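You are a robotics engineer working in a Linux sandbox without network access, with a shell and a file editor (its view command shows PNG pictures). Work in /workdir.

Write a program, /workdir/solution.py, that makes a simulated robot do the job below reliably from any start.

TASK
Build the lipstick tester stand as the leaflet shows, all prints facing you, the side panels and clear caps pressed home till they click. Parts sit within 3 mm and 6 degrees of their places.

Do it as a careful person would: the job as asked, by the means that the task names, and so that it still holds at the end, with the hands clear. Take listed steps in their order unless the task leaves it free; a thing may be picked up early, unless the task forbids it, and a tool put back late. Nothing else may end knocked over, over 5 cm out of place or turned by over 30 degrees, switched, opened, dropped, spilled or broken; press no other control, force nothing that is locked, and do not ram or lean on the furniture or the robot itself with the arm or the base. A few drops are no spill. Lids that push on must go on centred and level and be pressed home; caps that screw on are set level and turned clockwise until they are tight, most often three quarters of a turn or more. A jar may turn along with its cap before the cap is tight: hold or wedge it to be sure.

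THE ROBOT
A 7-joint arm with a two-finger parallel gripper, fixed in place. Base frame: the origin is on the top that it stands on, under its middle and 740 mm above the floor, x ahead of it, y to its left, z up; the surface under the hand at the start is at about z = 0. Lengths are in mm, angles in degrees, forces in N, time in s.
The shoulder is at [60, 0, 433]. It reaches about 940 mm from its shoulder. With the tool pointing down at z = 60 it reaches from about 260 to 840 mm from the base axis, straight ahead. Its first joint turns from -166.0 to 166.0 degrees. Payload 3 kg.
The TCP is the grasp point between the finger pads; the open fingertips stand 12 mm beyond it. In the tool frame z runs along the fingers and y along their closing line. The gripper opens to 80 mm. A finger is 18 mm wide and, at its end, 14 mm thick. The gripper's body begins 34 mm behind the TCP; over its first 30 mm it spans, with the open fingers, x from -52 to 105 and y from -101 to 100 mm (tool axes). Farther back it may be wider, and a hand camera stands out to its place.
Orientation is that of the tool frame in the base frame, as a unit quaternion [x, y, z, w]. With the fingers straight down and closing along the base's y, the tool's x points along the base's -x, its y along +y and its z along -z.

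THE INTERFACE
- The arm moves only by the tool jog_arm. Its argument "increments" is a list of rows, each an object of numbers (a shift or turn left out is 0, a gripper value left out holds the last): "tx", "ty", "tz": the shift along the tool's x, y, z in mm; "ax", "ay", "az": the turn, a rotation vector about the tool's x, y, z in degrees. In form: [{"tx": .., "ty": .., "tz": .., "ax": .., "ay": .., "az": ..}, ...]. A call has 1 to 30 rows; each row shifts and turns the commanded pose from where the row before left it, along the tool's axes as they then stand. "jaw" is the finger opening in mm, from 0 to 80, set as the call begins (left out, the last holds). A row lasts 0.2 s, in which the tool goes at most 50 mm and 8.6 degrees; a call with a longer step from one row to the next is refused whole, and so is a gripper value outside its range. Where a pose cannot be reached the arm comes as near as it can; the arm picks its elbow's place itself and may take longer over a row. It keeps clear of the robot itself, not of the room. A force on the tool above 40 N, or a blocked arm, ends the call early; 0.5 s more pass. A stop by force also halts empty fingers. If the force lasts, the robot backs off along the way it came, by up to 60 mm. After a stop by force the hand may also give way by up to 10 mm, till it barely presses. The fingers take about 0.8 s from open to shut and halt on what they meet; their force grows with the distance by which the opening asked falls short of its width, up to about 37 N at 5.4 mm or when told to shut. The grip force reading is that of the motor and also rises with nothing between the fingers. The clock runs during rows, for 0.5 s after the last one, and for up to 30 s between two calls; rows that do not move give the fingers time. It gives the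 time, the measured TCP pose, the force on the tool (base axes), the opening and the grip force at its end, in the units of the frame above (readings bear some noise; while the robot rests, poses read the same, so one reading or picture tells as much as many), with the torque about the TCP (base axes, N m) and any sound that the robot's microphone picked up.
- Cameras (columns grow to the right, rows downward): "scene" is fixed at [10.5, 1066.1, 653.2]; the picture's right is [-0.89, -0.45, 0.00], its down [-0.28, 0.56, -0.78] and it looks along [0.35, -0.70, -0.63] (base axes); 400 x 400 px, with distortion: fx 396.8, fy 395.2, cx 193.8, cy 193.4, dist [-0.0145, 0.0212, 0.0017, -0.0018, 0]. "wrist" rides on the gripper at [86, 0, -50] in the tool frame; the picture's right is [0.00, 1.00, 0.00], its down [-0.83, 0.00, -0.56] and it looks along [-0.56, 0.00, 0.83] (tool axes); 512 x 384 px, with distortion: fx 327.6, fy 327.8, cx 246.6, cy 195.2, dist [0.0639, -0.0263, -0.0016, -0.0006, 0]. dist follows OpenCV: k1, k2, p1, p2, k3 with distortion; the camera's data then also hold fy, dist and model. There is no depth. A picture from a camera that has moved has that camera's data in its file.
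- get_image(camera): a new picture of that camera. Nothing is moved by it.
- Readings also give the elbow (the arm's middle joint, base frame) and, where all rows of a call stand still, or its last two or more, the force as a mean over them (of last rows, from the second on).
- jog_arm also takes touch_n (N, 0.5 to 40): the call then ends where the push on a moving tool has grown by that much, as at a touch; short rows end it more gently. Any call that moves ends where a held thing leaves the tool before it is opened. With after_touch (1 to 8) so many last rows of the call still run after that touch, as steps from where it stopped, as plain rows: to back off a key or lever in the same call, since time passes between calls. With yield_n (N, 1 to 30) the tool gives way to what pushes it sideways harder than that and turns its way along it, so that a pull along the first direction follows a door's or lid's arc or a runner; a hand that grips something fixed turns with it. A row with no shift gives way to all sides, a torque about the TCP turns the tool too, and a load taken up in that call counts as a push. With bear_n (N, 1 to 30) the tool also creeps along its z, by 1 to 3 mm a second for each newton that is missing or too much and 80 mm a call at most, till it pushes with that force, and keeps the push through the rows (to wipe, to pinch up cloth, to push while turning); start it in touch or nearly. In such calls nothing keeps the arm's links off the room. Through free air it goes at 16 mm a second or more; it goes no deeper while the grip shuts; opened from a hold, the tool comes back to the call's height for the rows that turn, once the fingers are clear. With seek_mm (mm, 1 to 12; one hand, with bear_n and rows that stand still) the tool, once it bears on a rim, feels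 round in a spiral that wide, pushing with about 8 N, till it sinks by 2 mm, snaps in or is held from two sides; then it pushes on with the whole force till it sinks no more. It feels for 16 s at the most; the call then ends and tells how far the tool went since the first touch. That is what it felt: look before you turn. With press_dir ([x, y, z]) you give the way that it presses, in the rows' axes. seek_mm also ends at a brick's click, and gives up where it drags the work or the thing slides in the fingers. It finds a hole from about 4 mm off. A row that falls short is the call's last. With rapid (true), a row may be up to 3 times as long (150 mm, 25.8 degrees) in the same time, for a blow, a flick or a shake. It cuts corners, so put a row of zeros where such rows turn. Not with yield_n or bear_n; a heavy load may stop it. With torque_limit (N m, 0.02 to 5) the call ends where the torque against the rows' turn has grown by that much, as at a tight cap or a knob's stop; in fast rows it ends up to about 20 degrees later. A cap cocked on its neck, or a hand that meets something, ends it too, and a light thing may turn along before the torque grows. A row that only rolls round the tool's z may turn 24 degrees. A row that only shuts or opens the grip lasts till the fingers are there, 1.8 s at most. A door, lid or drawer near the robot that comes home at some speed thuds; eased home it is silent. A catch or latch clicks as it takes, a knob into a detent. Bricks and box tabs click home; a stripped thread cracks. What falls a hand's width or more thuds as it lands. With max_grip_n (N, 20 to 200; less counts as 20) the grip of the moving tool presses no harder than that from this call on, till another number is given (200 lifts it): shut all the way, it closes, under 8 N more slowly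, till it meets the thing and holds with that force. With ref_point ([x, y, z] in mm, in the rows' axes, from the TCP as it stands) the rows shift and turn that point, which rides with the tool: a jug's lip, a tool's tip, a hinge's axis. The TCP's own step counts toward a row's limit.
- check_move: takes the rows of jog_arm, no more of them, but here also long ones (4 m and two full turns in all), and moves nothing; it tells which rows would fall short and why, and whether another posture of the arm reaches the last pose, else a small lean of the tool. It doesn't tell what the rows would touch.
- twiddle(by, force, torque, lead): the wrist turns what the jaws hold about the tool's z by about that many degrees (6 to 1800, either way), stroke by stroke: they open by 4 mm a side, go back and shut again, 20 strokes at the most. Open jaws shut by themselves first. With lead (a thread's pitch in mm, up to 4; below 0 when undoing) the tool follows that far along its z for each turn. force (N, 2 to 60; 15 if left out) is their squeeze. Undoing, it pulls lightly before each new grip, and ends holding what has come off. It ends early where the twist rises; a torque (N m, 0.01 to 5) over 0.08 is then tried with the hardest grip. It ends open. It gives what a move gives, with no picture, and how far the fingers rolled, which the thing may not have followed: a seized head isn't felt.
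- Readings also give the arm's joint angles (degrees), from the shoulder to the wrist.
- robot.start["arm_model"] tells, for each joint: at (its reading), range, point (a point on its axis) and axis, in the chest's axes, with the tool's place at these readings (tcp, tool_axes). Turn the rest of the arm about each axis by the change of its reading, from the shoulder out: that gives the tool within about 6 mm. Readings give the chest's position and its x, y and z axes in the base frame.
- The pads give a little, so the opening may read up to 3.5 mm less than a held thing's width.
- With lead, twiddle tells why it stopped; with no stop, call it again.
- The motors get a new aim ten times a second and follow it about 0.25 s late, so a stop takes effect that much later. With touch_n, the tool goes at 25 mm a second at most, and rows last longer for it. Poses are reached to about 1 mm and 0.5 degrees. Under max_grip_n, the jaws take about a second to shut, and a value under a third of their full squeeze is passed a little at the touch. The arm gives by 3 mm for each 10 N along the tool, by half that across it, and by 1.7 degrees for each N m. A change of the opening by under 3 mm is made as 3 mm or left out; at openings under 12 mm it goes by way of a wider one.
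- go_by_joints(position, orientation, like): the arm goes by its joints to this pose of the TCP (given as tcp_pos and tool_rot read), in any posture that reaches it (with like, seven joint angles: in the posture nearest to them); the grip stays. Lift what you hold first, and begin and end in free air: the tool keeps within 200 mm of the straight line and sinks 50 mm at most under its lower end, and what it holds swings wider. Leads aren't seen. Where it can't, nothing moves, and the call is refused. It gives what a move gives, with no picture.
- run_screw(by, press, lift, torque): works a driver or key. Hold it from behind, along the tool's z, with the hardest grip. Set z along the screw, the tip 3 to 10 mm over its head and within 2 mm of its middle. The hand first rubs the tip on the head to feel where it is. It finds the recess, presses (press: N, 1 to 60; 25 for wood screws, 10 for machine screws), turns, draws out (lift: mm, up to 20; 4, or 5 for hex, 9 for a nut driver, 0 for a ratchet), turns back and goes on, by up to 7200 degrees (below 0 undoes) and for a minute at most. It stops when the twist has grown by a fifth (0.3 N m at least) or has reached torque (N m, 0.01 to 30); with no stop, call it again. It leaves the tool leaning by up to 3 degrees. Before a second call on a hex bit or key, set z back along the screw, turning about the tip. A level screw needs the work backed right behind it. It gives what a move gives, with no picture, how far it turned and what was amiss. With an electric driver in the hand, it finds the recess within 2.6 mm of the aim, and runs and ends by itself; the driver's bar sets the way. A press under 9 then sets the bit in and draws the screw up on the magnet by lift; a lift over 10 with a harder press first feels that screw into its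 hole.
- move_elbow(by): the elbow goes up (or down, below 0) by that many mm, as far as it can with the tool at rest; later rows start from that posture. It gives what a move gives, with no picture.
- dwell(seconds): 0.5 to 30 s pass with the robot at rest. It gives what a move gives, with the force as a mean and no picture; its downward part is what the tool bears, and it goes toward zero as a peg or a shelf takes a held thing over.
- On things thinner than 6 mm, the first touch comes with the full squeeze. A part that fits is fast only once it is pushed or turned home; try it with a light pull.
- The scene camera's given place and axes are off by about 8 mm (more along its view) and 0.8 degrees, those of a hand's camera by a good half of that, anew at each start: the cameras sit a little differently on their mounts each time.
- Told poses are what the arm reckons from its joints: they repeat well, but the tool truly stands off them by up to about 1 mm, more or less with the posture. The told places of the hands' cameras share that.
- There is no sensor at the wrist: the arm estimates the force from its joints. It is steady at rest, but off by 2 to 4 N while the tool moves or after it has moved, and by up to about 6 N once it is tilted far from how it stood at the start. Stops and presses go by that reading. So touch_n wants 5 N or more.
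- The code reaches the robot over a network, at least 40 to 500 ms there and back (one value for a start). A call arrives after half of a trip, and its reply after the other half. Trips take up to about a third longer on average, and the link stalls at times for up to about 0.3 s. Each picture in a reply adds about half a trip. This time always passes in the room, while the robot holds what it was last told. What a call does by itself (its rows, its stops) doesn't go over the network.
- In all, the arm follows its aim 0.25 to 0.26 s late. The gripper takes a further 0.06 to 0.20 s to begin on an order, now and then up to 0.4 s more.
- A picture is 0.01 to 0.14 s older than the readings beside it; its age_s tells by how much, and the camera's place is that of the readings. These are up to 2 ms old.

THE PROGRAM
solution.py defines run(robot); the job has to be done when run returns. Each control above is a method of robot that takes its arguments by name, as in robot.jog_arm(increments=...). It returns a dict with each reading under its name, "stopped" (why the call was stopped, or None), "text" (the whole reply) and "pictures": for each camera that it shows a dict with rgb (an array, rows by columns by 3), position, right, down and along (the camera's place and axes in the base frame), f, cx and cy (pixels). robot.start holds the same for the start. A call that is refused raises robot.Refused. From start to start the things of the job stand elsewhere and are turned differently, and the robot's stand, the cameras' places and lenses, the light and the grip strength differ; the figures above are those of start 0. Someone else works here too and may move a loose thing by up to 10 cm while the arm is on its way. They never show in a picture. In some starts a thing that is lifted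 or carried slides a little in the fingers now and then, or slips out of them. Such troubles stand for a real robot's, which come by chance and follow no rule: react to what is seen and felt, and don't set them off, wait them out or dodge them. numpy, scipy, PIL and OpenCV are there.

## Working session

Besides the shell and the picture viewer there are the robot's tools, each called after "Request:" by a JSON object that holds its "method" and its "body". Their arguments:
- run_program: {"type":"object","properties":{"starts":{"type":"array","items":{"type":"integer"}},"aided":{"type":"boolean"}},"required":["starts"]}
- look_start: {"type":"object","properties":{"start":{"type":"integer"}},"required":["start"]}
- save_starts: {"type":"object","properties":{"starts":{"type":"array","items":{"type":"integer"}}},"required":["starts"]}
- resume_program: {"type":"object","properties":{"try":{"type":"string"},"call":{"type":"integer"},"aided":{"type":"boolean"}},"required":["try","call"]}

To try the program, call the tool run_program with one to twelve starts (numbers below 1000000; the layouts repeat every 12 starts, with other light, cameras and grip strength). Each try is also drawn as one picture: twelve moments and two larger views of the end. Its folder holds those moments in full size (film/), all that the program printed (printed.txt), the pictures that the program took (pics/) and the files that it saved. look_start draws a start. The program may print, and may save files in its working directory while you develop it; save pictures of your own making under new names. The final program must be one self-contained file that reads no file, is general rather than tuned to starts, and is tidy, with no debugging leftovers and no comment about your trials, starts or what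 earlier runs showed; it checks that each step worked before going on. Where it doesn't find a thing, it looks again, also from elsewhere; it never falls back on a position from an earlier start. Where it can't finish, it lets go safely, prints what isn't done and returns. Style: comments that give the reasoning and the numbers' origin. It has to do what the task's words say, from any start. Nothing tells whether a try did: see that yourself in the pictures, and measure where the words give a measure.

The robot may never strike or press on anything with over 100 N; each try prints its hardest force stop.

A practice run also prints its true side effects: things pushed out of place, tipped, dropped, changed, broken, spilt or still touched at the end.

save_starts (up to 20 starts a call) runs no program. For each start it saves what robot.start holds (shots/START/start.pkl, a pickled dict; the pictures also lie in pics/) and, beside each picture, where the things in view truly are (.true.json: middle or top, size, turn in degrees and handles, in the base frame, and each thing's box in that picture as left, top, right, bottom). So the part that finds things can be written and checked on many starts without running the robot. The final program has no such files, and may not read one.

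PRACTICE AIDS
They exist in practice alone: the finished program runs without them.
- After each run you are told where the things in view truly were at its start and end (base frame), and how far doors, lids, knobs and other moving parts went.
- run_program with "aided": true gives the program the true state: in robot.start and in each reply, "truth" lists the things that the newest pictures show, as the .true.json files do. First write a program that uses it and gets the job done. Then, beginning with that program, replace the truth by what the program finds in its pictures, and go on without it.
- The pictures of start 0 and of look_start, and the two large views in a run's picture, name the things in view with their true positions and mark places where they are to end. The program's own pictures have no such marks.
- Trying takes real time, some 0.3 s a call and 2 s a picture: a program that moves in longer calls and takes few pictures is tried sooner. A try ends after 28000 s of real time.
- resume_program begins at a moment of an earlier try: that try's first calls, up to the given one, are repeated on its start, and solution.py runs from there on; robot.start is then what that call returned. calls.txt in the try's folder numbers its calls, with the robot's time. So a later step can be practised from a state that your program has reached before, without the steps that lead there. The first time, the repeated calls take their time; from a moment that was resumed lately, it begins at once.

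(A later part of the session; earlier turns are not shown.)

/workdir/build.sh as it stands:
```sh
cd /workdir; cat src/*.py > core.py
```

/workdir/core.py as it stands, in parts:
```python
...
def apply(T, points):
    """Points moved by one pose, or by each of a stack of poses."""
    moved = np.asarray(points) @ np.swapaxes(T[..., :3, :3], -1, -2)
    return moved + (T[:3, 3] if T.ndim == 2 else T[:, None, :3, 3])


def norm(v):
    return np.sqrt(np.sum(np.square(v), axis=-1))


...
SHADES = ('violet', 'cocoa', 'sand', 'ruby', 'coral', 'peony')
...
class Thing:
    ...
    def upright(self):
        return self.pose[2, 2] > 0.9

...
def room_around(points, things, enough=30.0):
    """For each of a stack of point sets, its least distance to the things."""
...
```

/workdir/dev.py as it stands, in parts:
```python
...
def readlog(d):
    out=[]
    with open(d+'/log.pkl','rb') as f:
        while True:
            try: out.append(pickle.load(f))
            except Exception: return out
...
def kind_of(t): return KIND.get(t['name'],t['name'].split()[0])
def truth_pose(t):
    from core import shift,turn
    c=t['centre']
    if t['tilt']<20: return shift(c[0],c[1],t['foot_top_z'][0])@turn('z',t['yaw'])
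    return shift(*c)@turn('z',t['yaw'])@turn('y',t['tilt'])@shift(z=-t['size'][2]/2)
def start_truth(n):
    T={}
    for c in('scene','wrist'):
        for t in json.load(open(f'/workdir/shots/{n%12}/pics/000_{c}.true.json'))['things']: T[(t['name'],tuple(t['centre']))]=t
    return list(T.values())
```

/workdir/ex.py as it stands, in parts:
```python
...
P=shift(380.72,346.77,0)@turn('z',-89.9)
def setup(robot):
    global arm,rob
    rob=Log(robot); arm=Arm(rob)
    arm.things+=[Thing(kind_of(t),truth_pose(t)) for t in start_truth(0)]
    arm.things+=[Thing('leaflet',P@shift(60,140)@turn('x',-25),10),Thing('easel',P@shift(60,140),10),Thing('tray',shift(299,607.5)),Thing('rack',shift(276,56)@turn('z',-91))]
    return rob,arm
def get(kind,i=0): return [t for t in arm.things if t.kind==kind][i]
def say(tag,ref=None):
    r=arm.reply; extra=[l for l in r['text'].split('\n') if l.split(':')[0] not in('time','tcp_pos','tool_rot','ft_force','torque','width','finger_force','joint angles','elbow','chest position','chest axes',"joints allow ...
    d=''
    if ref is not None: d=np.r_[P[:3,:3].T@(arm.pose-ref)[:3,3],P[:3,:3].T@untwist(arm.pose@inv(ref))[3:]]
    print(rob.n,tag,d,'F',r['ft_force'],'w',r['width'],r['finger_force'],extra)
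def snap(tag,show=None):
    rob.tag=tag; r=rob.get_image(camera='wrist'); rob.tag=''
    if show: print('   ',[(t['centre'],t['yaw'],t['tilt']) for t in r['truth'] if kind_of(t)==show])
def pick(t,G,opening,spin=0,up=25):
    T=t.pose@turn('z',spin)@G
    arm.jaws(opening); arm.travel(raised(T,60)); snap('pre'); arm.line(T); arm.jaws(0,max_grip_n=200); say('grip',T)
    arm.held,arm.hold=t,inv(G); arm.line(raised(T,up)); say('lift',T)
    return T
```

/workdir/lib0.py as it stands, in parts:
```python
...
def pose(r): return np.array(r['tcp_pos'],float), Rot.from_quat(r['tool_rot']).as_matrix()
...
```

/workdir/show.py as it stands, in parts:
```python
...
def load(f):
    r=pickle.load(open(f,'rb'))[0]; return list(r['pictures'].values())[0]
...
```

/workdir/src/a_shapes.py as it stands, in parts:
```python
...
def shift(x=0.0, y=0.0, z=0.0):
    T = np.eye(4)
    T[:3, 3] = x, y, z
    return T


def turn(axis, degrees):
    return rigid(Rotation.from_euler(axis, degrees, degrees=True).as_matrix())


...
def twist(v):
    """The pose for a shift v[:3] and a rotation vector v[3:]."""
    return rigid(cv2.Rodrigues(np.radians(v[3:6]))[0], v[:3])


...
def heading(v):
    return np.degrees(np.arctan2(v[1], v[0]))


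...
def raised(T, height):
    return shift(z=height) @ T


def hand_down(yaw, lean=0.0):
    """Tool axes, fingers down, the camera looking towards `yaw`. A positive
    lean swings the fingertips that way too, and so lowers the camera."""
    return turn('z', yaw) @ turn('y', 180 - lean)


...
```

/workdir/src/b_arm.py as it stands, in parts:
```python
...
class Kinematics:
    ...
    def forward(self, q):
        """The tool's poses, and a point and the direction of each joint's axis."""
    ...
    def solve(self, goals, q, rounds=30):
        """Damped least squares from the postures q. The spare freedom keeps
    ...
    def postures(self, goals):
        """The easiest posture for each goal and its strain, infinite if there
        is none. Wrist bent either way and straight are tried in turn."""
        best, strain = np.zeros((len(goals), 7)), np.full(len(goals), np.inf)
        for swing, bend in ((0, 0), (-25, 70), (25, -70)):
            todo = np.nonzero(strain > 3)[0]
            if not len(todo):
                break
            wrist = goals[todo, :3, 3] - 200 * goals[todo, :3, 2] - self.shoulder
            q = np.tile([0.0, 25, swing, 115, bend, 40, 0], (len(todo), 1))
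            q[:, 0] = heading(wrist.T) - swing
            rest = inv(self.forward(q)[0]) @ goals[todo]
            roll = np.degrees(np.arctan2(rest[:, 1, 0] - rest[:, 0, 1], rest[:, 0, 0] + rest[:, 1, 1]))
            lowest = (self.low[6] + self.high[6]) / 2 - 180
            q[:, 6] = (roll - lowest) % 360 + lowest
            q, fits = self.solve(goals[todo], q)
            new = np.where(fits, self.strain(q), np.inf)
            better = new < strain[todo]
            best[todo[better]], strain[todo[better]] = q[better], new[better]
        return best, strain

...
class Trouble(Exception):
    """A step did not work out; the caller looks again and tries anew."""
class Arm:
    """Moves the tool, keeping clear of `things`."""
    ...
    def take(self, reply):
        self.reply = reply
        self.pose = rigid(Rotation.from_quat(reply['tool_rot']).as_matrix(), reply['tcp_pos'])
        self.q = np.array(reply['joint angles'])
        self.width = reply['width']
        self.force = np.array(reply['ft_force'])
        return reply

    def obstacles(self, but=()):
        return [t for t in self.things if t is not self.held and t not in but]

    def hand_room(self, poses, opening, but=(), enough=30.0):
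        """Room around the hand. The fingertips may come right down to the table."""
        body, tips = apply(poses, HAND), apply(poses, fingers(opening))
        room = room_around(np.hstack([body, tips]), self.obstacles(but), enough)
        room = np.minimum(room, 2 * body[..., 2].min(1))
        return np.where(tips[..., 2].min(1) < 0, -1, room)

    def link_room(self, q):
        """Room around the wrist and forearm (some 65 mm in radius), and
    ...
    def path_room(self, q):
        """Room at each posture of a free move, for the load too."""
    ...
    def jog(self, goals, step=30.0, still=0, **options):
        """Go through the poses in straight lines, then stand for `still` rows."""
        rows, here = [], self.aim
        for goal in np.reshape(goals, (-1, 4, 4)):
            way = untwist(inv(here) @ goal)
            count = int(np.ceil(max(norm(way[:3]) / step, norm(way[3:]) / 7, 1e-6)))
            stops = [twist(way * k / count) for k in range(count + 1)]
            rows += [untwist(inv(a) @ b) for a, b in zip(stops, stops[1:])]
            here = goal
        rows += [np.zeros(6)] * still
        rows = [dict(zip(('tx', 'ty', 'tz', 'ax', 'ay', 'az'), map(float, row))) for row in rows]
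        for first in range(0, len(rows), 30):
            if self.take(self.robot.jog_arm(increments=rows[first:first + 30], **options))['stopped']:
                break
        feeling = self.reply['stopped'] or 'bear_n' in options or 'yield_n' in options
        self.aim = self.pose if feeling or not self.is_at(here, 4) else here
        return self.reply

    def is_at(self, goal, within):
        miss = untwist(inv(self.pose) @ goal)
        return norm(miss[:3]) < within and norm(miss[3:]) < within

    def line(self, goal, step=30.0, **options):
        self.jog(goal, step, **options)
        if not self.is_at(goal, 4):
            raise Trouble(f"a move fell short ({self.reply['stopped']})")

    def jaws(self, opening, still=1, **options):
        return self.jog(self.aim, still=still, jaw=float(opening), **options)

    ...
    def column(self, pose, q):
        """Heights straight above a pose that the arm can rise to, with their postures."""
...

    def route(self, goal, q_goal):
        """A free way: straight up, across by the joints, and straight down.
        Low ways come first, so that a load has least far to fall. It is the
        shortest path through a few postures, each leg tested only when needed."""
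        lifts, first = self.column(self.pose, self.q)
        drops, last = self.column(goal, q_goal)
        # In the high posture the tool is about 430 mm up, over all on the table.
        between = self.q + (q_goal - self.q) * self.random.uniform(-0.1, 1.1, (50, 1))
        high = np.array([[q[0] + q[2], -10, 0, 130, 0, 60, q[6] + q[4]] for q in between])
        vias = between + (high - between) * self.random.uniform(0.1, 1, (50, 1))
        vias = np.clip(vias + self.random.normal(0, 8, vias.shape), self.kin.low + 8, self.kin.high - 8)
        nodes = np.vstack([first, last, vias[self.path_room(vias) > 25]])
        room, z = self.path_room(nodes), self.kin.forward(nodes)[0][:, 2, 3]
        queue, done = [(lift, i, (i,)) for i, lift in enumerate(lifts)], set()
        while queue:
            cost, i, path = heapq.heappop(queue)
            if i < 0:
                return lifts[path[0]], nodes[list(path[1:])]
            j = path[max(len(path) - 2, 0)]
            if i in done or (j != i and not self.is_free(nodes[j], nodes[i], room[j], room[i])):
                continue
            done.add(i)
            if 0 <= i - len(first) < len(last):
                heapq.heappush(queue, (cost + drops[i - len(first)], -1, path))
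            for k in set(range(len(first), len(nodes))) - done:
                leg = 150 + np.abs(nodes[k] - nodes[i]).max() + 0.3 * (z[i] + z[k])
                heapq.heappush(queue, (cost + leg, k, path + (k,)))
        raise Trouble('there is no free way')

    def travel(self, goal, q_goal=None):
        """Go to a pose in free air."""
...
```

```bash
cd /workdir; cat > t1.py <<'E'
from ex import *
import ex
class R: pass
L=readlog('runs/009_start0'); r=R(); r.start=L[0][3]; r.Refused=Exception
import os; os.chdir('/tmp')
rob,arm=setup(r); arm.take(L[-1][3]); print(arm.q,arm.pose)
G=shift(0,10,53)@hand_down(90)
T=raised(get('panel',0).pose@G,60); q,s=arm.kin.postures(T[None]); print(q)
print(arm.column(arm.pose,arm.q),arm.column(T,q[0]))
a=q[0]; b=np.array([44,-10,0,130,0,60,45.]); Q=np.linspace(a,b,15); print(arm.path_room(Q),arm.kin.forward(Q)[0][:,:3,3])
E
python3 t1.py
```

```text
[ 89.8  39.3   0.  138.4  -1.4   2.1  11.4] [[ -0.18  -0.98   0.    59.8 ]
 [ -0.98   0.18   0.   449.6 ]
 [ -0.    -0.    -1.    37.5 ]
 [  0.     0.     0.     1.  ]]
[[ 40.8   14.     2.8  165.96  95.7   -0.68 -51.2 ]]
(array([  0.,  20.,  45.,  75., 110., 150., 200., 260.]), array([[ 89.8 ,  39.3 ,   0.  , 138.4 ,  -1.4 ,   2.1 ,  11.4 ],
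       [ 89.83,  35.75,   0.  , 140.12,  -1.36,   4.06,  11.32],
       [ 89.94,  31.16,   0.  , 142.04,  -0.82,   6.73,  10.88],
       [ 89.99,  25.67,   0.  , 143.96,  -0.54,  10.3 ,  10.65],
       [ 90.02,  19.35,   0.  , 145.67,  -0.37,  14.91,  10.52],
       [ 90.05,  12.37,   0.  , 146.88,  -0.27,  20.69,  10.43],
       [ 90.06,   4.22,   0.  , 147.23,  -0.2 ,  28.48,  10.37],
       [ 90.07,  -4.28,   0.  , 145.96,  -0.15,  38.26,  10.32]])) (array([0.]), array([[ 40.8 ,  14.  ,   2.8 , 165.96,  95.7 ,  -0.68, -51.2 ]]))
[19.26 18.83 12.57  6.39  1.47 30.   30.   30.   30.   30.   30.   30.   30.   30.   30.  ] [[287.    95.83 129.  ]
 [310.19 138.42 135.62]
 [329.41 179.31 147.45]
 [344.68 217.44 163.58]
 [356.26 251.93 183.07]
 [364.62 282.09 204.99]
 [370.41 307.47 228.47]
 [374.38 327.81 252.82]
 [377.35 343.04 277.52]
 [380.13 353.25 302.28]
 [383.46 358.66 327.03]
 [387.94 359.58 351.9 ]
 [393.99 356.36 377.24]
 [401.82 349.36 403.5 ]
 [411.38 338.94 431.23]]
```

```bash
cd /workdir; python3 - <<'E'
s=open('src/b_arm.py').read()
i=s.index("        # In the high posture the tool"); j=s.index("        room, z = self.path_room(nodes)")
s=s[:i]+'''        nodes = np.vstack([first, last, self.detours(self.q, q_goal), self.detours(q_goal, self.q)])
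'''+s[j:]
s=s.replace('''    def route(self''','''    def detours(self, q, other):
        """Random roomy postures: some a little above q, some on the way from
        it to a high posture in which the tool is over all on the table."""
        pose = self.kin.forward(q[None])[0][0]
        steps = self.random.normal([0, 0, 90, 0, 0, 0], [70, 70, 50, 8, 8, 8], (30, 6))
        close, fits = self.kin.solve(np.array([shift(*s[:3]) @ pose @ twist(s * [0, 0, 0, 1, 1, 1])
                                               for s in steps]), q, 14)
        between = q + (other - q) * self.random.uniform(-0.1, 0.5, (15, 1))
        high = np.array([[b[0] + b[2], -10, 0, 130, 0, 60, b[6] + b[4]] for b in between])
        far = between + (high - between) * self.random.uniform(0.2, 1, (15, 1))
        vias = np.clip(np.vstack([close[fits], far]), self.kin.low + 3, self.kin.high - 3)
        return vias[self.path_room(vias) > 22]

    def route(self''')
s=s.replace("        while queue:\n","        for _ in range(6000):\n            if not queue:\n                break\n")
open('src/b_arm.py','w').write(s)
E
sh build.sh; cat >> t1.py <<'E'
for k in range(4):
    t=time.time(); print(arm.route(T,q[0]),time.time()-t)
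E
python3 t1.py | tail -12
```

```text
 [383.46 358.66 327.03]
 [387.94 359.58 351.9 ]
 [393.99 356.36 377.24]
 [401.82 349.36 403.5 ]
 [411.38 338.94 431.23]]
(np.float64(45.0), array([[ 64.86,  16.47,  -6.61, 155.66, 147.55, -24.47, -92.82],
       [ 40.8 ,  14.  ,   2.8 , 165.96,  95.7 ,  -0.68, -51.2 ]])) 2.4357690811157227
(np.float64(20.0), array([[  58.98,   16.46,    1.42,  150.67,   48.12,   12.45,  -16.17],
       [  59.12,  -14.06,  -31.64,  156.44,  154.27,  -26.35, -122.43],
       [  40.8 ,   14.  ,    2.8 ,  165.96,   95.7 ,   -0.68,  -51.2 ]])) 2.751696825027466
(np.float64(45.0), array([[ 30.92,  15.89,  22.23, 150.16, 152.98, -22.88, -99.3 ],
       [ 40.8 ,  14.  ,   2.8 , 165.96,  95.7 ,  -0.68, -51.2 ]])) 2.3114404678344727Traceback (most recent call last):
  File "/workdir/t1.py", line 12, in <module>
    t=time.time(); print(arm.route(T,q[0]),time.time()-t)
                         ~~~~~~~~~^^^^^^^^
  File "/workdir/core.py", line 460, in route
    raise Trouble('there is no free way')
core.Trouble: there is no free way
```

Request:
{"method": "run_program", "body": {"starts": [0], "aided": true}}

```text
start 0: the program crashed; ended at 46 s after 27 calls; force stops 0; side effects: none; picture: runs/010_start0/film.png
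truly, at the start (base frame, mm): lipstick stand plinth middle [381.0, 347.0, 10.0], turned -90.0 degrees; white tier bar middle [198.0, 327.0, 9.0], turned -88.0 degrees; ruby tester lipstick middle [164.0, 555.0, 38.0], turned 131.0 degrees; coral tester lipstick middle [135.0, 652.0, 38.0], turned 151.0 degrees; peony tester lipstick middle [482.0, 523.0, 38.0], turned -24.0 degrees; grey tier bar middle [255.0, 350.0, 9.0], turned -90.0 degrees; violet tester lipstick middle [76.0, 707.0, 38.0], turned 88.0 degrees; cocoa tester lipstick middle [434.0, 535.0, 38.0], turned 35.0 degrees; sand tester lipstick middle [280.0, 711.0, 38.0], turned -133.0 degrees; header card middle [383.0, 53.0, 104.0], turned -91.0 degrees; applicator pot middle [141.0, 489.0, 27.0], turned 25.0 degrees; stepped side panel middle [277.0, 96.0, 58.0], turned -91.0 degrees; stepped side panel middle [275.0, 16.0, 58.0], turned -91.0 degrees; clear lipstick cap middle [130.0, 401.0, 11.0], turned 172.0 degrees; clear lipstick cap middle [482.0, 402.0, 11.0], turned -71.0 degrees; clear lipstick cap middle [534.0, 572.0, 11.0], turned -161.0 degrees
truly, at the end (base frame, mm): lipstick stand plinth middle [381.0, 347.0, 10.0], turned -90.0 degrees; white tier bar middle [198.0, 327.0, 9.0], turned -88.0 degrees; ruby tester lipstick middle [164.0, 555.0, 38.0], turned 131.0 degrees; coral tester lipstick middle [135.0, 652.0, 38.0], turned 151.0 degrees; peony tester lipstick middle [482.0, 523.0, 38.0], turned -24.0 degrees; grey tier bar middle [255.0, 350.0, 9.0], turned -90.0 degrees; violet tester lipstick middle [76.0, 707.0, 38.0], turned 88.0 degrees; cocoa tester lipstick middle [434.0, 535.0, 38.0], turned 35.0 degrees; sand tester lipstick middle [280.0, 711.0, 38.0],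 turned -133.0 degrees; header card middle [383.0, 53.0, 104.0], turned -91.0 degrees; applicator pot middle [141.0, 489.0, 27.0], turned 25.0 degrees; stepped side panel middle [369.0, 470.0, 50.0], turned -90.0 degrees; stepped side panel middle [275.0, 16.0, 58.0], turned -91.0 degrees; clear lipstick cap middle [130.0, 401.0, 11.0], turned 172.0 degrees; clear lipstick cap middle [482.0, 402.0, 11.0], turned -71.0 degrees; clear lipstick cap middle [534.0, 572.0, 11.0], turned -161.0 degrees
4 above [-0.1  -0.2  18.3  -0.15  0.18  0.34] F [-1.1, 1.1, 2.0] w 0.0 25.4 []
5 touch [-0.8  -0.5  12.7  -0.13  0.34  0.34] F [0.7, 0.5, 3.8] w 0.0 24.5 ["stopped in row 10: the force on the tool changed by as much as was asked; the commanded pose now lies on the row's line, as far along as the tool got"]
6 rest [-0.8  -0.6  12.7  -0.15  0.18  0.34] F [0.7, -0.4, 6.4] w 0.0 25.3 ['mean force: [0.69, -0.68, 7.48]']
16 grip [-0.37  0.4  -0.1  -0.11  0.12  0.08] F [-2.2, -0.6, 1.8] w 5.4 36.6 ['mean force: [-2.1, -0.62, 1.99]']
17 lift [ 0.13  0.4  24.8  -0.11  0.    0.2 ] F [0.1, 1.3, 1.6] w 5.4 37.1 []
    [([369.0, 470.0, 87.0], -90.0, 0), ([275.0, 16.0, 58.0], -91.0, 0)]
22 near [ 0.47 -0.01 12.7  -0.   -0.    0.01] F [-0.1, 0.6, 0.4] w 5.4 37.2 []
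23 touch [-0.43  0.4  -0.4  -0.11 -0.11  0.01] F [-2.0, 1.1, 2.3] w 5.4 36.4 ["stopped in row 9: the force on the tool changed by as much as was asked; the commanded pose now lies on the row's line, as far along as the tool got"]
24 bear [-0.43 -0.   -1.9  -0.11  0.   -0.1 ] F [-8.6, -9.2, 25.3] w 5.4 37.3 ['mean force: [-7.53, -7.1, 22.43]', 'heard: snap']
25 rest [-0.43 -0.   -1.9  -0.11  0.   -0.1 ] F [-8.3, -9.1, 25.4] w 5.4 37.2 ['mean force: [-8.31, -8.88, 25.17]']
26 open [-0.23 -0.5  -1.9  -0.   -0.11  0.01] F [-1.6, 0.3, 1.1] w 23.4 0.1 ['mean force: [-1.83, -0.01, 1.36]']
Traceback (most recent call last):
  File "solution.py", line 19, in run
    arm.jaws(24); say('open',T); t.pose=P@shift(x,-11.5,10); arm.held=None; arm.line(raised(T,60)); snap('after','panel')
                                                                            ~~~~~~~~^^^^^^^^^^^^^^
  File "/workdir/core.py", line 383, in line
    raise Trouble(f"a move fell short ({self.reply['stopped']})")
core.Trouble: a move fell short (None)
```

```bash
cd /workdir; cat > lg.py <<'E'
import sys; from dev import *; import numpy as np
L=readlog(sys.argv[1])
for n,name,k,r,tag in L[int(sys.argv[2]):int(sys.argv[3])]:
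    if name=='get_image': print(n,'img',tag); continue
    k=dict(k); inc=k.pop('increments',[]); s=np.sum([[row.get(a,0) for a in('tx','ty','tz','ax','ay','az')] for row in inc],0).round(1) if inc else ''
    k.pop('orientation',0)
    print(n,name,len(inc),s,{a:np.round(b,1).tolist() for a,b in k.items()},'->',r['tcp_pos'],r['ft_force'],r['width'],r['time'],r['stopped'],r['joint angles'] if len(sys.argv)>4 else '',{a:r[a] for a in r if a not in('stopped','text','time','tcp_pos','tool_rot','ft_force','torque','width','finger_force','joint angles','elbow','chest position','chest axes','pictures','truth',"joints allow a turn about the tool's z of",'mean force')})
E
python3 lg.py runs/010_start0 9 30
```

```text
9 jog_arm 1 [  0.7   0.1 -17.9   0.1   0.1   0.1] {} -> [59.8, 448.0, 56.1] [-1.5, -0.2, 0.6] 24.0 16.5 None  {}
10 go_by_joints 0  {'position': [288.2, 342.6, 147.2], 'like': [59.0, 16.5, 1.4, 150.7, 48.1, 12.5, -16.2]} -> [288.7, 342.3, 147.2] [-2.5, -0.5, 0.4] 24.0 18.5 None  {}
11 go_by_joints 0  {'position': [320.2, 77.1, 278.4], 'like': [59.1, -14.1, -31.6, 156.4, 154.3, -26.3, -122.4]} -> [319.9, 77.2, 278.7] [0.2, 2.5, 1.9] 24.0 21.8 None  {}
12 go_by_joints 0  {'position': [287.0, 95.8, 129.0], 'like': [40.8, 14.0, 2.8, 166.0, 95.7, -0.7, -51.2]} -> [287.0, 95.6, 129.1] [0.5, 0.5, 2.4] 24.0 24.2 None  {}
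13 jog_arm 1 [ 0.   0.2  0.1 -0.  -0.1  0.1] {} -> [287.2, 95.7, 129.2] [0.7, 0.3, 2.3] 24.0 25.0 None  {}
14 img pre
15 jog_arm 2 [-0.  0. 60.  0.  0.  0.] {} -> [287.6, 96.3, 68.8] [-2.1, -0.3, 2.2] 24.0 26.3 None  {}
16 jog_arm 2 [-0.  0.  0.  0.  0.  0.] {'jaw': 0.0, 'max_grip_n': 200} -> [287.4, 96.2, 68.9] [-2.2, -0.6, 1.8] 5.4 27.7 None  {}
17 jog_arm 1 [ -0.   0. -25.   0.   0.   0.] {} -> [287.4, 95.7, 93.8] [0.1, 1.3, 1.6] 5.4 28.5 None  {}
18 go_by_joints 0  {'position': [250.1, 192.9, 151.1], 'like': [54.2, 3.6, -2.9, 171.0, 43.5, 13.1, 11.6]} -> [249.9, 192.6, 151.3] [-0.4, 0.6, 1.9] 5.4 33.2 None  {}
19 go_by_joints 0  {'position': [379.0, 470.3, 98.0], 'like': [55.9, 38.2, -0.0, 119.8, -0.0, 21.9, 55.8]} -> [379.0, 470.4, 98.3] [-1.1, 0.7, 0.3] 5.4 35.5 None  {}
20 jog_arm 1 [-0.  -0.1  0.3 -0.1 -0.   0. ] {} -> [379.0, 470.4, 98.2] [-1.1, 0.8, 0.3] 5.4 36.3 None  {}
21 img hover
22 jog_arm 1 [ 0. -0. 22.  0.  0.  0.] {} -> [379.0, 469.8, 75.7] [-0.1, 0.6, 0.4] 5.4 37.2 None  {}
23 jog_arm 9 [ 0. -0. 16.  0.  0.  0.] {'touch_n': 6} -> [379.4, 470.7, 62.6] [-2.0, 1.1, 2.3] 5.4 39.7 stopped in row 9: the force on the tool changed by as much as was asked; the commanded pose now lies on the row's line, as far along as the tool got  {'stopped in row 9': "the force on the tool changed by as much as was asked; the commanded pose now lies on the row's line, as far along as the tool got"}
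24 jog_arm 9 [-0.  0. -0.  0.  0.  0.] {'bear_n': 25} -> [379.0, 470.7, 61.1] [-8.6, -9.2, 25.3] 5.4 42.1 None  {'heard': 'snap'}
25 jog_arm 3 [0. 0. 0. 0. 0. 0.] {} -> [379.0, 470.7, 61.1] [-8.3, -9.1, 25.4] 5.4 43.3 None  {}
26 jog_arm 2 [0. 0. 0. 0. 0. 0.] {'jaw': 24.0} -> [378.5, 470.5, 61.1] [-1.6, 0.3, 1.1] 23.4 44.9 None  {}
27 jog_arm 3 [  0.1  -0.4 -61.9   0.   -0.1  -0.1] {} -> [379.0, 469.5, 113.1] [0.2, -0.4, 3.0] 23.4 46.1 None  {}
```

```bash
cd /workdir; python3 - <<'E'
s=open('src/b_arm.py').read()
s=s.replace('''        self.jog(goal, step, **options)
        if not self.is_at(goal, 4):
            raise Trouble(f"a move fell short ({self.reply['stopped']})")
''','''        """Go straight to a pose. After a press the robot's own aim lies deeper
        than the tool, by an untold amount, which a second try makes up."""
        for _ in range(2):
            if self.jog(goal, step, **options)['stopped']:
                break
            if self.is_at(goal, 2.5):
                return
        raise Trouble(f"a move fell short ({self.reply['stopped']})")
''').replace("not self.is_at(here, 4) else","not self.is_at(here, 2.5) else")
open('src/b_arm.py','w').write(s)
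E
sh build.sh
cat > solution.py <<'E'
import sys,time,traceback
sys.path.insert(0,'/workdir')
from ex import *
def run(robot):
    rob,arm=setup(robot)
    def put(t,goal,G,off,near,hover,opening,press,spin=0,seek=0,unload=False):
        T=goal@turn('z',spin)@G; To=shift(*(P[:3,:3]@[*off,0]))@T
        arm.travel(raised(To,hover)); snap('hover '+t.kind); arm.line(raised(To,near)); say('near',T)
        arm.jog(raised(To,-3),step=2,touch_n=5); say('touch',T)
        if seek:
            arm.jog(arm.aim,still=2,bear_n=10,seek_mm=seek,press_dir=list(-T[2,:3])); say('seek',T)
        if press: arm.jog(arm.aim,still=8,bear_n=press,press_dir=list(-T[2,:3])); say('bear',T)
        if unload:
            for k in range(4): arm.aim=arm.pose; arm.jog(raised(arm.pose,3)); say('unload',T)
        arm.jaws(opening); say('open',T); t.pose=goal; arm.held=None; arm.line(raised(T,60)); snap('after',t.kind)
    G=shift(0,10,53)@hand_down(90,-10)
    for i,x,off in((0,-123.5,(0,0)),(1,66.5,(1.5,1))):
        t=get('panel',i); pick(t,G,24); put(t,P@shift(x,-11.5,8),G,off,15,35,24,25,seek=3*i,unload=i==0)
    for k,y,z,off in(('white',-39.5,34,(0,0)),('grey',16.5,70,(1.2,1))):
        G=shift(0,0,13.5)@hand_down(180); t=get(k); pick(t,G,46,up=30); put(t,P@shift(-28.5,y,z),G,off,25,45,44,0,seek=3*(k=='grey'))
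    G=shift(0,0,49)@hand_down(0,0)
    for k,x,off,sp in(('violet',-54,(0,0),80),('cocoa',0,(1.2,0),140)):
        t=get(k); pick(t,G,30,spin=sp-heading(t.pose[:3,0])); put(t,P@shift(x-28.5,16.5,76),G,off,16,40,30,0,spin=90,seek=3*(k=='cocoa'))
E
```

```text
(no output)
```

Request:
{"method": "run_program", "body": {"starts": [0], "aided": true}}

```text
start 0: the program crashed; ended at 33 s after 25 calls; force stops 0; side effects: none; picture: runs/011_start0/film.png
truly, at the start (base frame, mm): lipstick stand plinth middle [381.0, 347.0, 10.0], turned -90.0 degrees; white tier bar middle [198.0, 327.0, 9.0], turned -88.0 degrees; ruby tester lipstick middle [164.0, 555.0, 38.0], turned 131.0 degrees; coral tester lipstick middle [135.0, 652.0, 38.0], turned 151.0 degrees; peony tester lipstick middle [482.0, 523.0, 38.0], turned -24.0 degrees; grey tier bar middle [255.0, 350.0, 9.0], turned -90.0 degrees; violet tester lipstick middle [76.0, 707.0, 38.0], turned 88.0 degrees; cocoa tester lipstick middle [434.0, 535.0, 38.0], turned 35.0 degrees; sand tester lipstick middle [280.0, 711.0, 38.0], turned -133.0 degrees; header card middle [383.0, 53.0, 104.0], turned -91.0 degrees; applicator pot middle [141.0, 489.0, 27.0], turned 25.0 degrees; stepped side panel middle [277.0, 96.0, 58.0], turned -91.0 degrees; stepped side panel middle [275.0, 16.0, 58.0], turned -91.0 degrees; clear lipstick cap middle [130.0, 401.0, 11.0], turned 172.0 degrees; clear lipstick cap middle [482.0, 402.0, 11.0], turned -71.0 degrees; clear lipstick cap middle [534.0, 572.0, 11.0], turned -161.0 degrees
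truly, at the end (base frame, mm): lipstick stand plinth middle [381.0, 347.0, 10.0], turned -90.0 degrees; white tier bar middle [198.0, 327.0, 9.0], turned -88.0 degrees; ruby tester lipstick middle [164.0, 555.0, 38.0], turned 131.0 degrees; coral tester lipstick middle [135.0, 652.0, 38.0], turned 151.0 degrees; peony tester lipstick middle [482.0, 523.0, 38.0], turned -24.0 degrees; grey tier bar middle [255.0, 350.0, 9.0], turned -90.0 degrees; violet tester lipstick middle [76.0, 707.0, 38.0], turned 88.0 degrees; cocoa tester lipstick middle [434.0, 535.0, 38.0], turned 35.0 degrees; sand tester lipstick middle [280.0, 711.0, 38.0], turned -133.0 degrees; header card middle [383.0, 53.0, 104.0], turned -91.0 degrees; applicator pot middle [141.0, 489.0, 27.0], turned 25.0 degrees; stepped side panel middle [368.0, 470.0, 50.0], turned -90.0 degrees; stepped side panel middle [275.0, 16.0, 58.0], turned -91.0 degrees; clear lipstick cap middle [130.0, 401.0, 11.0], turned 172.0 degrees; clear lipstick cap middle [482.0, 402.0, 11.0], turned -71.0 degrees; clear lipstick cap middle [534.0, 572.0, 11.0], turned -161.0 degrees
7 grip [ 0.13  0.2  -0.4   0.48 -0.08  0.09] F [-1.5, 0.6, 1.1] w 5.4 37.2 ['mean force: [-1.35, 0.64, 1.39]']
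8 lift [-0.07  0.3  24.7   0.48 -0.09 -0.03] F [-0.7, 0.6, 0.3] w 5.4 36.6 []
14 near [-0.83 -0.1  14.8   0.13 -0.02 -0.33] F [-3.0, 0.6, 3.1] w 5.4 37.4 []
15 touch [-0.43 -0.6   1.2   0.13 -0.02 -0.33] F [-1.7, -0.9, 3.2] w 5.4 36.7 ["stopped in row 10: the force on the tool changed by as much as was asked; the commanded pose now lies on the row's line, as far along as the tool got"]
16 bear [-0.73 -0.5  -0.1   0.24  0.1  -0.22] F [-7.0, -8.5, 25.2] w 5.4 37.1 ['mean force: [-6.84, -8.18, 22.63]', 'heard: snap']
17 unload [-0.63 -0.7  -0.1   0.24  0.11 -0.11] F [-5.1, -5.1, 13.7] w 5.4 36.5 []
18 unload [-0.63 -0.7  -0.1   0.24  0.11 -0.11] F [-3.6, -3.6, 9.3] w 5.4 36.8 []
19 unload [-0.63 -0.7  -0.1   0.24  0.11 -0.11] F [-1.5, -0.4, 1.8] w 5.4 37.1 []
20 unload [-0.23 -1.2  -0.2   0.36  0.12  0.  ] F [-0.9, 1.6, -6.9] w 5.4 37.3 []
21 open [-0.33 -1.1  -0.1   0.24  0.12  0.  ] F [-1.2, 0.8, 1.1] w 23.4 0.0 ['mean force: [-1.65, 0.33, 0.57]']
    [([368.0, 470.0, 50.0], -90.0, 0), ([275.0, 16.0, 58.0], -91.0, 0)]
Traceback (most recent call last):
  File "solution.py", line 18, in run
    t=get('panel',i); pick(t,G,24); put(t,P@shift(x,-11.5,8),G,off,15,35,24,25,seek=3*i,unload=i==0)
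                      ~~~~^^^^^^^^
  File "/workdir/ex.py", line 22, in pick
    arm.jaws(opening); arm.travel(raised(T,60)); snap('pre'); arm.line(T); arm.jaws(0,max_grip_n=200); say('grip',T)
                       ~~~~~~~~~~^^^^^^^^^^^^^^
  File "/workdir/core.py", line 472, in travel
    raise Trouble('a pose is out of reach')
core.Trouble: a pose is out of reach
```

```bash
cd /workdir
cat > src/c_plan.py <<'E'


# ------------------------------------------------------------------ grasping

# pose: of the tool in the part's frame; width: of the part there; cost: 0 for the best hold.
Grasp = namedtuple('Grasp', 'pose width cost')
# Where the tool is to be, the arm's posture at the start of its last straight
# stretch, that start, and the finger opening that fits in there.
Stance = namedtuple('Stance', 'cost pose q start opening')
NO_STANCE = Stance(np.inf, None, None, None, None)


def tip_depth(lean):
    """How far the lowest corner of a leaning finger (18 mm wide) is under the TCP."""
    return 12.7 * abs(np.cos(np.radians(lean))) + 9 * abs(np.sin(np.radians(lean)))


def round_grasps(thing):
    """Side grasps; a lean of 0 is from the part's top. Those near 45 degrees
    suit a part both lying and standing, so they can turn it upright."""
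    radius = thing.solids[0].half[0]
    for lean in (0, 10, -10, 20, -20, 30, -30, 38, -38, 45, -45):
        if thing.kind in SHADES:  # by the sleeve, since the palm must clear the tip
            height, width = 37 + tip_depth(lean), 16
        else:
            height, width = thing.height - 14, 2 * radius
        yield Grasp(shift(z=height) @ hand_down(0, lean), width, (lean / 25) ** 2)
    for lean in (45, 50, 70, 90, -90, -110, -135):
        back = max(0, tip_depth(90 - lean) + 1 - radius) * np.sign(lean)  # tips off the table
        height = {'cap': 28, 'pot': 34}.get(thing.kind, 31) if abs(lean) < 60 else 22
        yield Grasp(shift(-back, 0, height) @ hand_down(0, lean), 2 * radius, 1 + (abs(lean) - 45) / 45)
    if thing.kind == 'cap':  # by its ends, to fetch it from beside something
        for lean in (0, 25, -25):
            yield Grasp(shift(radius - 1 - tip_depth(lean), 0, 22) @ turn('y', -90) @ hand_down(0, lean)
                        @ turn('y', -lean) @ turn('z', 90) @ turn('y', lean), 44, 3)


def flat_grasps(thing):
    """Grasps across the part's thickness, from above."""
    for side in (1, -1):
        for lean in (0, 10, -10, 20, -20, 30, -30):
            cost = (lean / 20) ** 2
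            if thing.kind == 'panel':  # on the tall half, but near the middle
                yield Grasp(shift(0, 9, 56 + abs(lean) / 7) @ hand_down(90 * side, lean), 6, cost)
            elif thing.kind == 'card':  # off the middle, so that the camera sees down one edge
                if lean <= 0:
                    yield Grasp(shift(-28 * side, 0, 182 - lean / 6) @ hand_down(90 - 90 * side, lean), 3, cost)
            elif abs(lean) <= 20:
                for along in (0, 27, -27):
                    yield Grasp(shift(along, 0, tip_depth(lean) + 1.5) @ hand_down(90 - 90 * side, lean),
                                34, cost + abs(along) / 12)


def grasps_for(thing):
    return list(round_grasps(thing) if thing.round else flat_grasps(thing))


def lying(point, yaw, thing):
    """The pose of a round part on its side, its top towards `yaw`."""
    return (shift(point[0], point[1], thing.solids[0].half[0]) @ turn('z', yaw) @ turn('y', 90)
            @ shift(z=-thing.height / 2))


class Planner:
    """Chooses grasps that have room and can be reached at both ends of a move."""

    def __init__(self, arm):
        self.arm = arm

    def stances(self, thing, poses, grasps, rise=None, but=()):
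        """For each pose of the thing and each grasp, the best stance. To pick,
        the tool comes along its axis; to set down, from `rise` mm above."""
        index, tools = [], []
        for i, pose in enumerate(poses):
            spins = [0] if not thing.round else range(0, 360, 15) if abs(pose[2, 2]) > 0.7 else [0, 180]
            spun = pose @ np.array([turn('z', spin) for spin in spins])
            for j, grasp in enumerate(grasps):
                steep = [T for T in spun @ grasp.pose if T[2, 2] < -0.6 and abs(T[2, 1]) < 0.3]
                tools += steep
                index += [(i, j)] * len(steep)
        best = [[NO_STANCE] * len(grasps) for _ in poses]
        if not tools:
            return best
        index, tools = np.array(index), np.array(tools)
        starts = shift(z=rise) @ tools if rise else tools @ shift(z=-55)
        widths = np.array([grasps[j].width for j in index[:, 1]])
        cost, opening = np.full(len(tools), np.inf), widths + 0.0
        for gap, penalty in ((12, 0), (6, 1.5)):  # the fingers open less where it is tight
            for width in set(widths):
                todo = np.nonzero((widths == width) & (cost > penalty))[0]
                room = np.full(len(todo), 12.0)
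                for path in (tools, (tools + starts) / 2, starts, raised(tools, 25)):
                    live = room > 1
                    if live.any():
                        room[live] = np.minimum(room[live], self.arm.hand_room(
                            path[todo[live]], max(width + gap, 14), (thing, *but), 12.0))
                new = np.where(room > 1, ((12 - room) / 3.5) ** 2 + penalty, np.inf)
                opening[todo[new < cost[todo]]] = max(width + gap, 14)
                cost[todo] = np.minimum(cost[todo], new)
        live = np.nonzero(np.isfinite(cost))[0]
        if len(live):
            kin = self.arm.kin
            q, strain = kin.postures(tools[live])
            q_start, fits = kin.solve(starts[live], q, 14)
            fits &= np.isfinite(strain) & (np.abs(q_start - q).max(1) < 40)
            fits &= np.minimum(self.arm.link_room(q), self.arm.link_room(q_start)) > 8
            total = cost[live] + (strain + kin.strain(q_start)) / 2
            for k in np.nonzero(fits)[0]:
                n = live[k]
                i, j = index[n]
                if total[k] < best[i][j].cost:
                    best[i][j] = Stance(total[k], tools[n], q_start[k], starts[n], opening[n])
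        return best

    def spots(self, thing, stand):
        """Free places on the table in front of the stand, the roomiest first."""
        grid = apply(stand, [(x, y, 12) for x in range(-140, 181, 40) for y in range(-300, -119, 30)])
        reach = norm(grid[:, :2] - self.arm.kin.shoulder[:2])
        grid = grid[(reach > 330) & (reach < 620)]
        room = room_around(grid[:, None], self.arm.obstacles([thing]), 120.0)
        chosen = []
        for k in np.argsort(-room):
            if room[k] > 22 + thing.height / 2 and all(norm(grid[k] - c) > 70 for c in chosen):
                chosen.append(grid[k])
        return chosen[:5]

    def plan(self, thing, seat, rise, stand, but=(), patient=True):
        """The grasp, the stance to pick in, and where to set the thing down:
        its seat, or a place on the table from where it is better to take."""
        grasps = grasps_for(thing)
        own = np.array([g.cost for g in grasps])
        picks = self.stances(thing, [thing.pose], grasps)[0]
        taking = own + [s.cost for s in picks]
        seating = np.array([s.cost for s in self.stances(thing, [seat], grasps, rise, but)[0]])
        j = np.argmin(taking + seating)
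        cost, choice = taking[j] + seating[j], (grasps[j], picks[j], seat)
        if cost > (9 if patient else 25) and thing.round:
            spots = self.spots(thing, stand)
            rests = [shift(*spot[:2]) for spot in spots]
            rests += [lying(spot, yaw, thing) for spot in spots for yaw in range(0, 360, 30)]
            if rests and np.isfinite(taking).any() and np.isfinite(seating).any():
                now, then = (np.nonzero(np.isfinite(c))[0] for c in (taking, seating))
                resting = self.stances(thing, rests, [grasps[k] for k in now], 30)
                again = self.stances(thing, rests, [grasps[k] for k in then])
                for rest, down, up in zip(rests, resting, again):
                    first = taking[now] + [s.cost for s in down]
                    second = own[then] + seating[then] + [s.cost for s in up]
                    total = 0.5 * first.min() + second.min() + 3
                    if total < cost:
                        j = now[first.argmin()]
                        cost, choice = total, (grasps[j], picks[j], rest)
        if not np.isfinite(cost):
            raise Trouble('no grasp has room')
        return choice
E
python3 - <<'E'
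s=open('/workdir/src/b_arm.py').read()
s=s.replace("for swing, bend in ((0, 0), (-25, 70), (25, -70)):","for swing, bend in ((0, 0), (-25, 70), (25, -70), (0, 140), (0, -140)):")
s=s.replace("            todo = np.nonzero(strain > 3)[0]","            todo = np.nonzero((strain > 3) & within)[0]")
s=s.replace("        best, strain = np.zeros((len(goals), 7)), np.full(len(goals), np.inf)\n","        best, strain = np.zeros((len(goals), 7)), np.full(len(goals), np.inf)\n        wrists = goals[:, :3, 3] - 207 * goals[:, :3, 2] - self.shoulder\n        within = norm(wrists) < 808  # the links from the shoulder to there add up to this\n")
s=s.replace("            wrist = goals[todo, :3, 3] - 200 * goals[todo, :3, 2] - self.shoulder\n","").replace("heading(wrist.T)","heading(wrists[todo].T)")
open('/workdir/src/b_arm.py','w').write(s)
E
sh build.sh; cat > t2.py <<'E'
from core import *; from dev import *; import sys
np.set_printoptions(suppress=True,linewidth=200,precision=1)
class R: pass
def seats(P):
    S=[('panel',P@shift(-123.5,-11.5,8),35),('panel',P@shift(66.5,-11.5,8),35),('white',P@shift(-28.5,-39.5,34),45),('grey',P@shift(-28.5,16.5,70),45)]
    H=[P@shift(x-28.5,y,z) for y,z in((16.5,76),(-39.5,40)) for x in(-54,0,54)]
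    return S+[(k,h,35) for k,h in zip(SHADES,H)]+[('cap',raised(h,36),55) for h in H]+[('pot',P@shift(111.5,-26.5,12),30),('card',P@shift(-28.5,60,8),30)]
if __name__=='__main__':
  for n in map(int,sys.argv[1:]):
    r=R(); r.start=pickle.load(open(f'shots/{n}/start.pkl','rb')); r.Refused=Exception; arm=Arm(r); pl=Planner(arm)
    th=[Thing(kind_of(t),truth_pose(t)) for t in start_truth(n)]; arm.things+=th; P=[t for t in th if t.kind=='plinth'][0].pose
    arm.things+=[Thing('leaflet',P@shift(55,140)@turn('x',-25),5),Thing('easel',P@shift(55,140),5)]
    out=[];t0=time.time()
    for k,seat,rise in seats(P):
        c=[t for t in th if t.kind==k and not t.fixed]
        if not c: c=[Thing('cap',lying(apply(P,[0,-250,0]),n*50,Thing('cap',P)))]; arm.things+=c
        t=c[0]; s=k[:3]
        for it in range(3):
            try: g,p,to=pl.plan(t,seat,rise,P,patient=it==0)
            except Trouble as e: s+=' FAIL'; break
            d=pl.stances(t,[to],[g],rise)[0][0]
            s+=f' l{np.degrees(np.arctan2(-g.pose[2,0],-g.pose[2,2])):.0f}{"e" if g.width==44 else ""}({p.cost:.0f},{d.cost:.0f})'; t.pose=to
            if to is seat: break
        t.pose=seat; t.fixed=True; out.append(s)
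    print(n,round(time.time()-t0),'|'.join(out))
E
python3 t2.py 0 1 2 3 4 5 & python3 t2.py 6 7 8 9 10 11; wait
```

```text
6 10 pan l10(3,0)|pan l0(3,0)|whi l0(4,0)|gre FAIL|vio l-10(0,0)|coc l0(0,0)|san l0(0,0)|rub l-20(0,0)|cor l20(0,1)|peo l10(0,0)|cap l50(1,1)|cap l45(5,1)|cap l45(1,1)|cap l50(1,1)|cap l50(1,3)|cap l45(1,3)|pot l10(2,0)|car l-20(1,0)
7 11 pan l10(3,0)|pan l-10(1,0)|whi l0(0,0)|gre FAIL|vio l0(0,0)|coc l0(0,0)|san l0(0,0)|rub l10(0,0)|cor l20(0,0)|peo l-20(0,2)|cap l90(2,0) l45(0,1)|cap l45(1,1)|cap l50(2,1)|cap l50(0,1)|cap l50(0,3)|cap l45(0,3)|pot l-30(2,3)|car l0(0,0)
8 11 pan l-20(2,0)|pan l-10(2,0)|whi l0(0,0)|gre l-20(1,1)|vio l0(0,0)|coc l0(0,0)|san l0(0,0)|rub l0(0,0)|cor l30(0,1)|peo l0(0,0)|cap FAIL|cap l0(0,1)|cap l45(1,1)|cap l50(0,1)|cap l50(0,3)|cap l50(0,3)|pot FAIL|car l0(0,0)
9 8 pan l10(3,0)|pan l-10(1,0)|whi l0(0,0)|gre l20(8,1)|vio l0(0,0)|coc l0(0,0)|san l0(0,0)|rub l0(0,0)|cor l-10(0,1)|peo l10(0,0)|cap FAIL|cap FAIL|cap FAIL|cap l50(1,1)|cap l50(1,3)|cap l50(1,3)|pot l10(2,0)|car l0(0,0)
10 14 pan l10(3,0)|pan l-10(0,0)|whi l20(0,0)|gre FAIL|vio l0(0,0)|coc l0(0,0)|san l0(0,0)|rub l0(0,0)|cor l-20(0,0)|peo l0(3,0)|cap l-110(2,1) l45(0,1)|cap l45(2,1)|cap l45(0,1)|cap l45(1,2)|cap l45(1,3)|cap l45(1,3)|pot l0(3,0)|car l0(0,0)
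11 20 pan l10(3,0)|pan l-10(0,0)|whi l-10(0,0)|gre l10(0,1)|vio l0(0,0)|coc l0(0,0)|san l-10(0,0)|rub l0(0,0)|cor l-30(0,1)|peo l20(0,1)|cap l90(0,0) l45(0,1)|cap l-90(1,0) l45(0,1)|cap l45(1,1)|cap l-90(1,0) l50(0,1)|cap l-90(1,0) l50(0,3)|cap l-90(1,0) l50(0,2)|pot l0(0,0)|car l0(0,0)
0 10 pan l10(3,0)|pan l0(3,0)|whi l0(5,0)|gre FAIL|vio l0(0,0)|coc l0(0,0)|san l0(0,0)|rub l0(0,0)|cor l-20(0,1)|peo l10(0,0)|cap l66e(0,0) l45(0,1)|cap FAIL|cap FAIL|cap l50(0,1)|cap l50(0,3)|cap l50(0,3)|pot l0(0,0)|car l-20(1,0)
1 10 pan l-20(2,0)|pan l0(2,0)|whi l10(1,0)|gre FAIL|vio l0(0,0)|coc l0(0,0)|san FAIL|rub l0(0,0)|cor l-20(6,1)|peo l20(0,0)|cap l45(0,1)|cap l45(2,1)|cap l50(3,1)|cap l50(0,1)|cap l50(0,4)|cap l50(0,3)|pot l10(0,0)|car l-10(0,0)
2 14 pan l10(1,0)|pan l-10(1,0)|whi l10(0,0)|gre FAIL|vio l20(0,0)|coc l0(0,0)|san l0(0,0)|rub l0(0,0)|cor FAIL|peo l10(0,0)|cap l70(0,0) l45(0,1)|cap l45(1,1)|cap l50(1,1)|cap l50(0,1)|cap l45(0,3)|cap l50(0,3)|pot l0(0,0)|car l0(0,0)
3 21 pan l10(3,0)|pan l0(2,0)|whi l0(0,0)|gre FAIL|vio l0(0,0)|coc l20(0,0)|san l0(0,0)|rub l0(0,0)|cor l20(0,0)|peo l10(0,0)|cap l-90(0,0) l45(0,1)|cap l50(1,3)|cap l45(0,1)|cap l-90(0,0) l50(0,2)|cap l-90(0,0) l50(0,3)|cap l-90(0,0) l50(0,3)|pot l-38(2,0) l0(0,4)|car l0(0,0)
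4 20 pan l10(1,0)|pan l-10(0,0)|whi l0(0,0)|gre l0(0,0)|vio l10(0,0)|coc l0(0,0)|san l0(0,0)|rub l-20(0,0)|cor FAIL|peo l-30(0,1)|cap l70(0,0) l45(0,1)|cap l50(1,4)|cap FAIL|cap l90(0,0) l50(0,1)|cap l90(0,0) l50(0,3)|cap l90(0,0) l50(0,2)|pot l0(3,0)|car l0(0,0)
5 22 pan l10(3,0)|pan l10(3,1)|whi l0(0,0)|gre FAIL|vio l20(0,0)|coc l0(0,0)|san l10(0,0)|rub l0(0,0)|cor l-10(0,1)|peo l10(0,0)|cap l70(0,0) l45(0,1)|cap l90(0,0) l45(0,1)|cap l90(0,0) l45(0,1)|cap l90(0,0) l50(0,1)|cap l90(0,0) l50(0,3)|cap l90(0,0) l50(0,3)|pot l10(3,1)|car l0(0,0)
```

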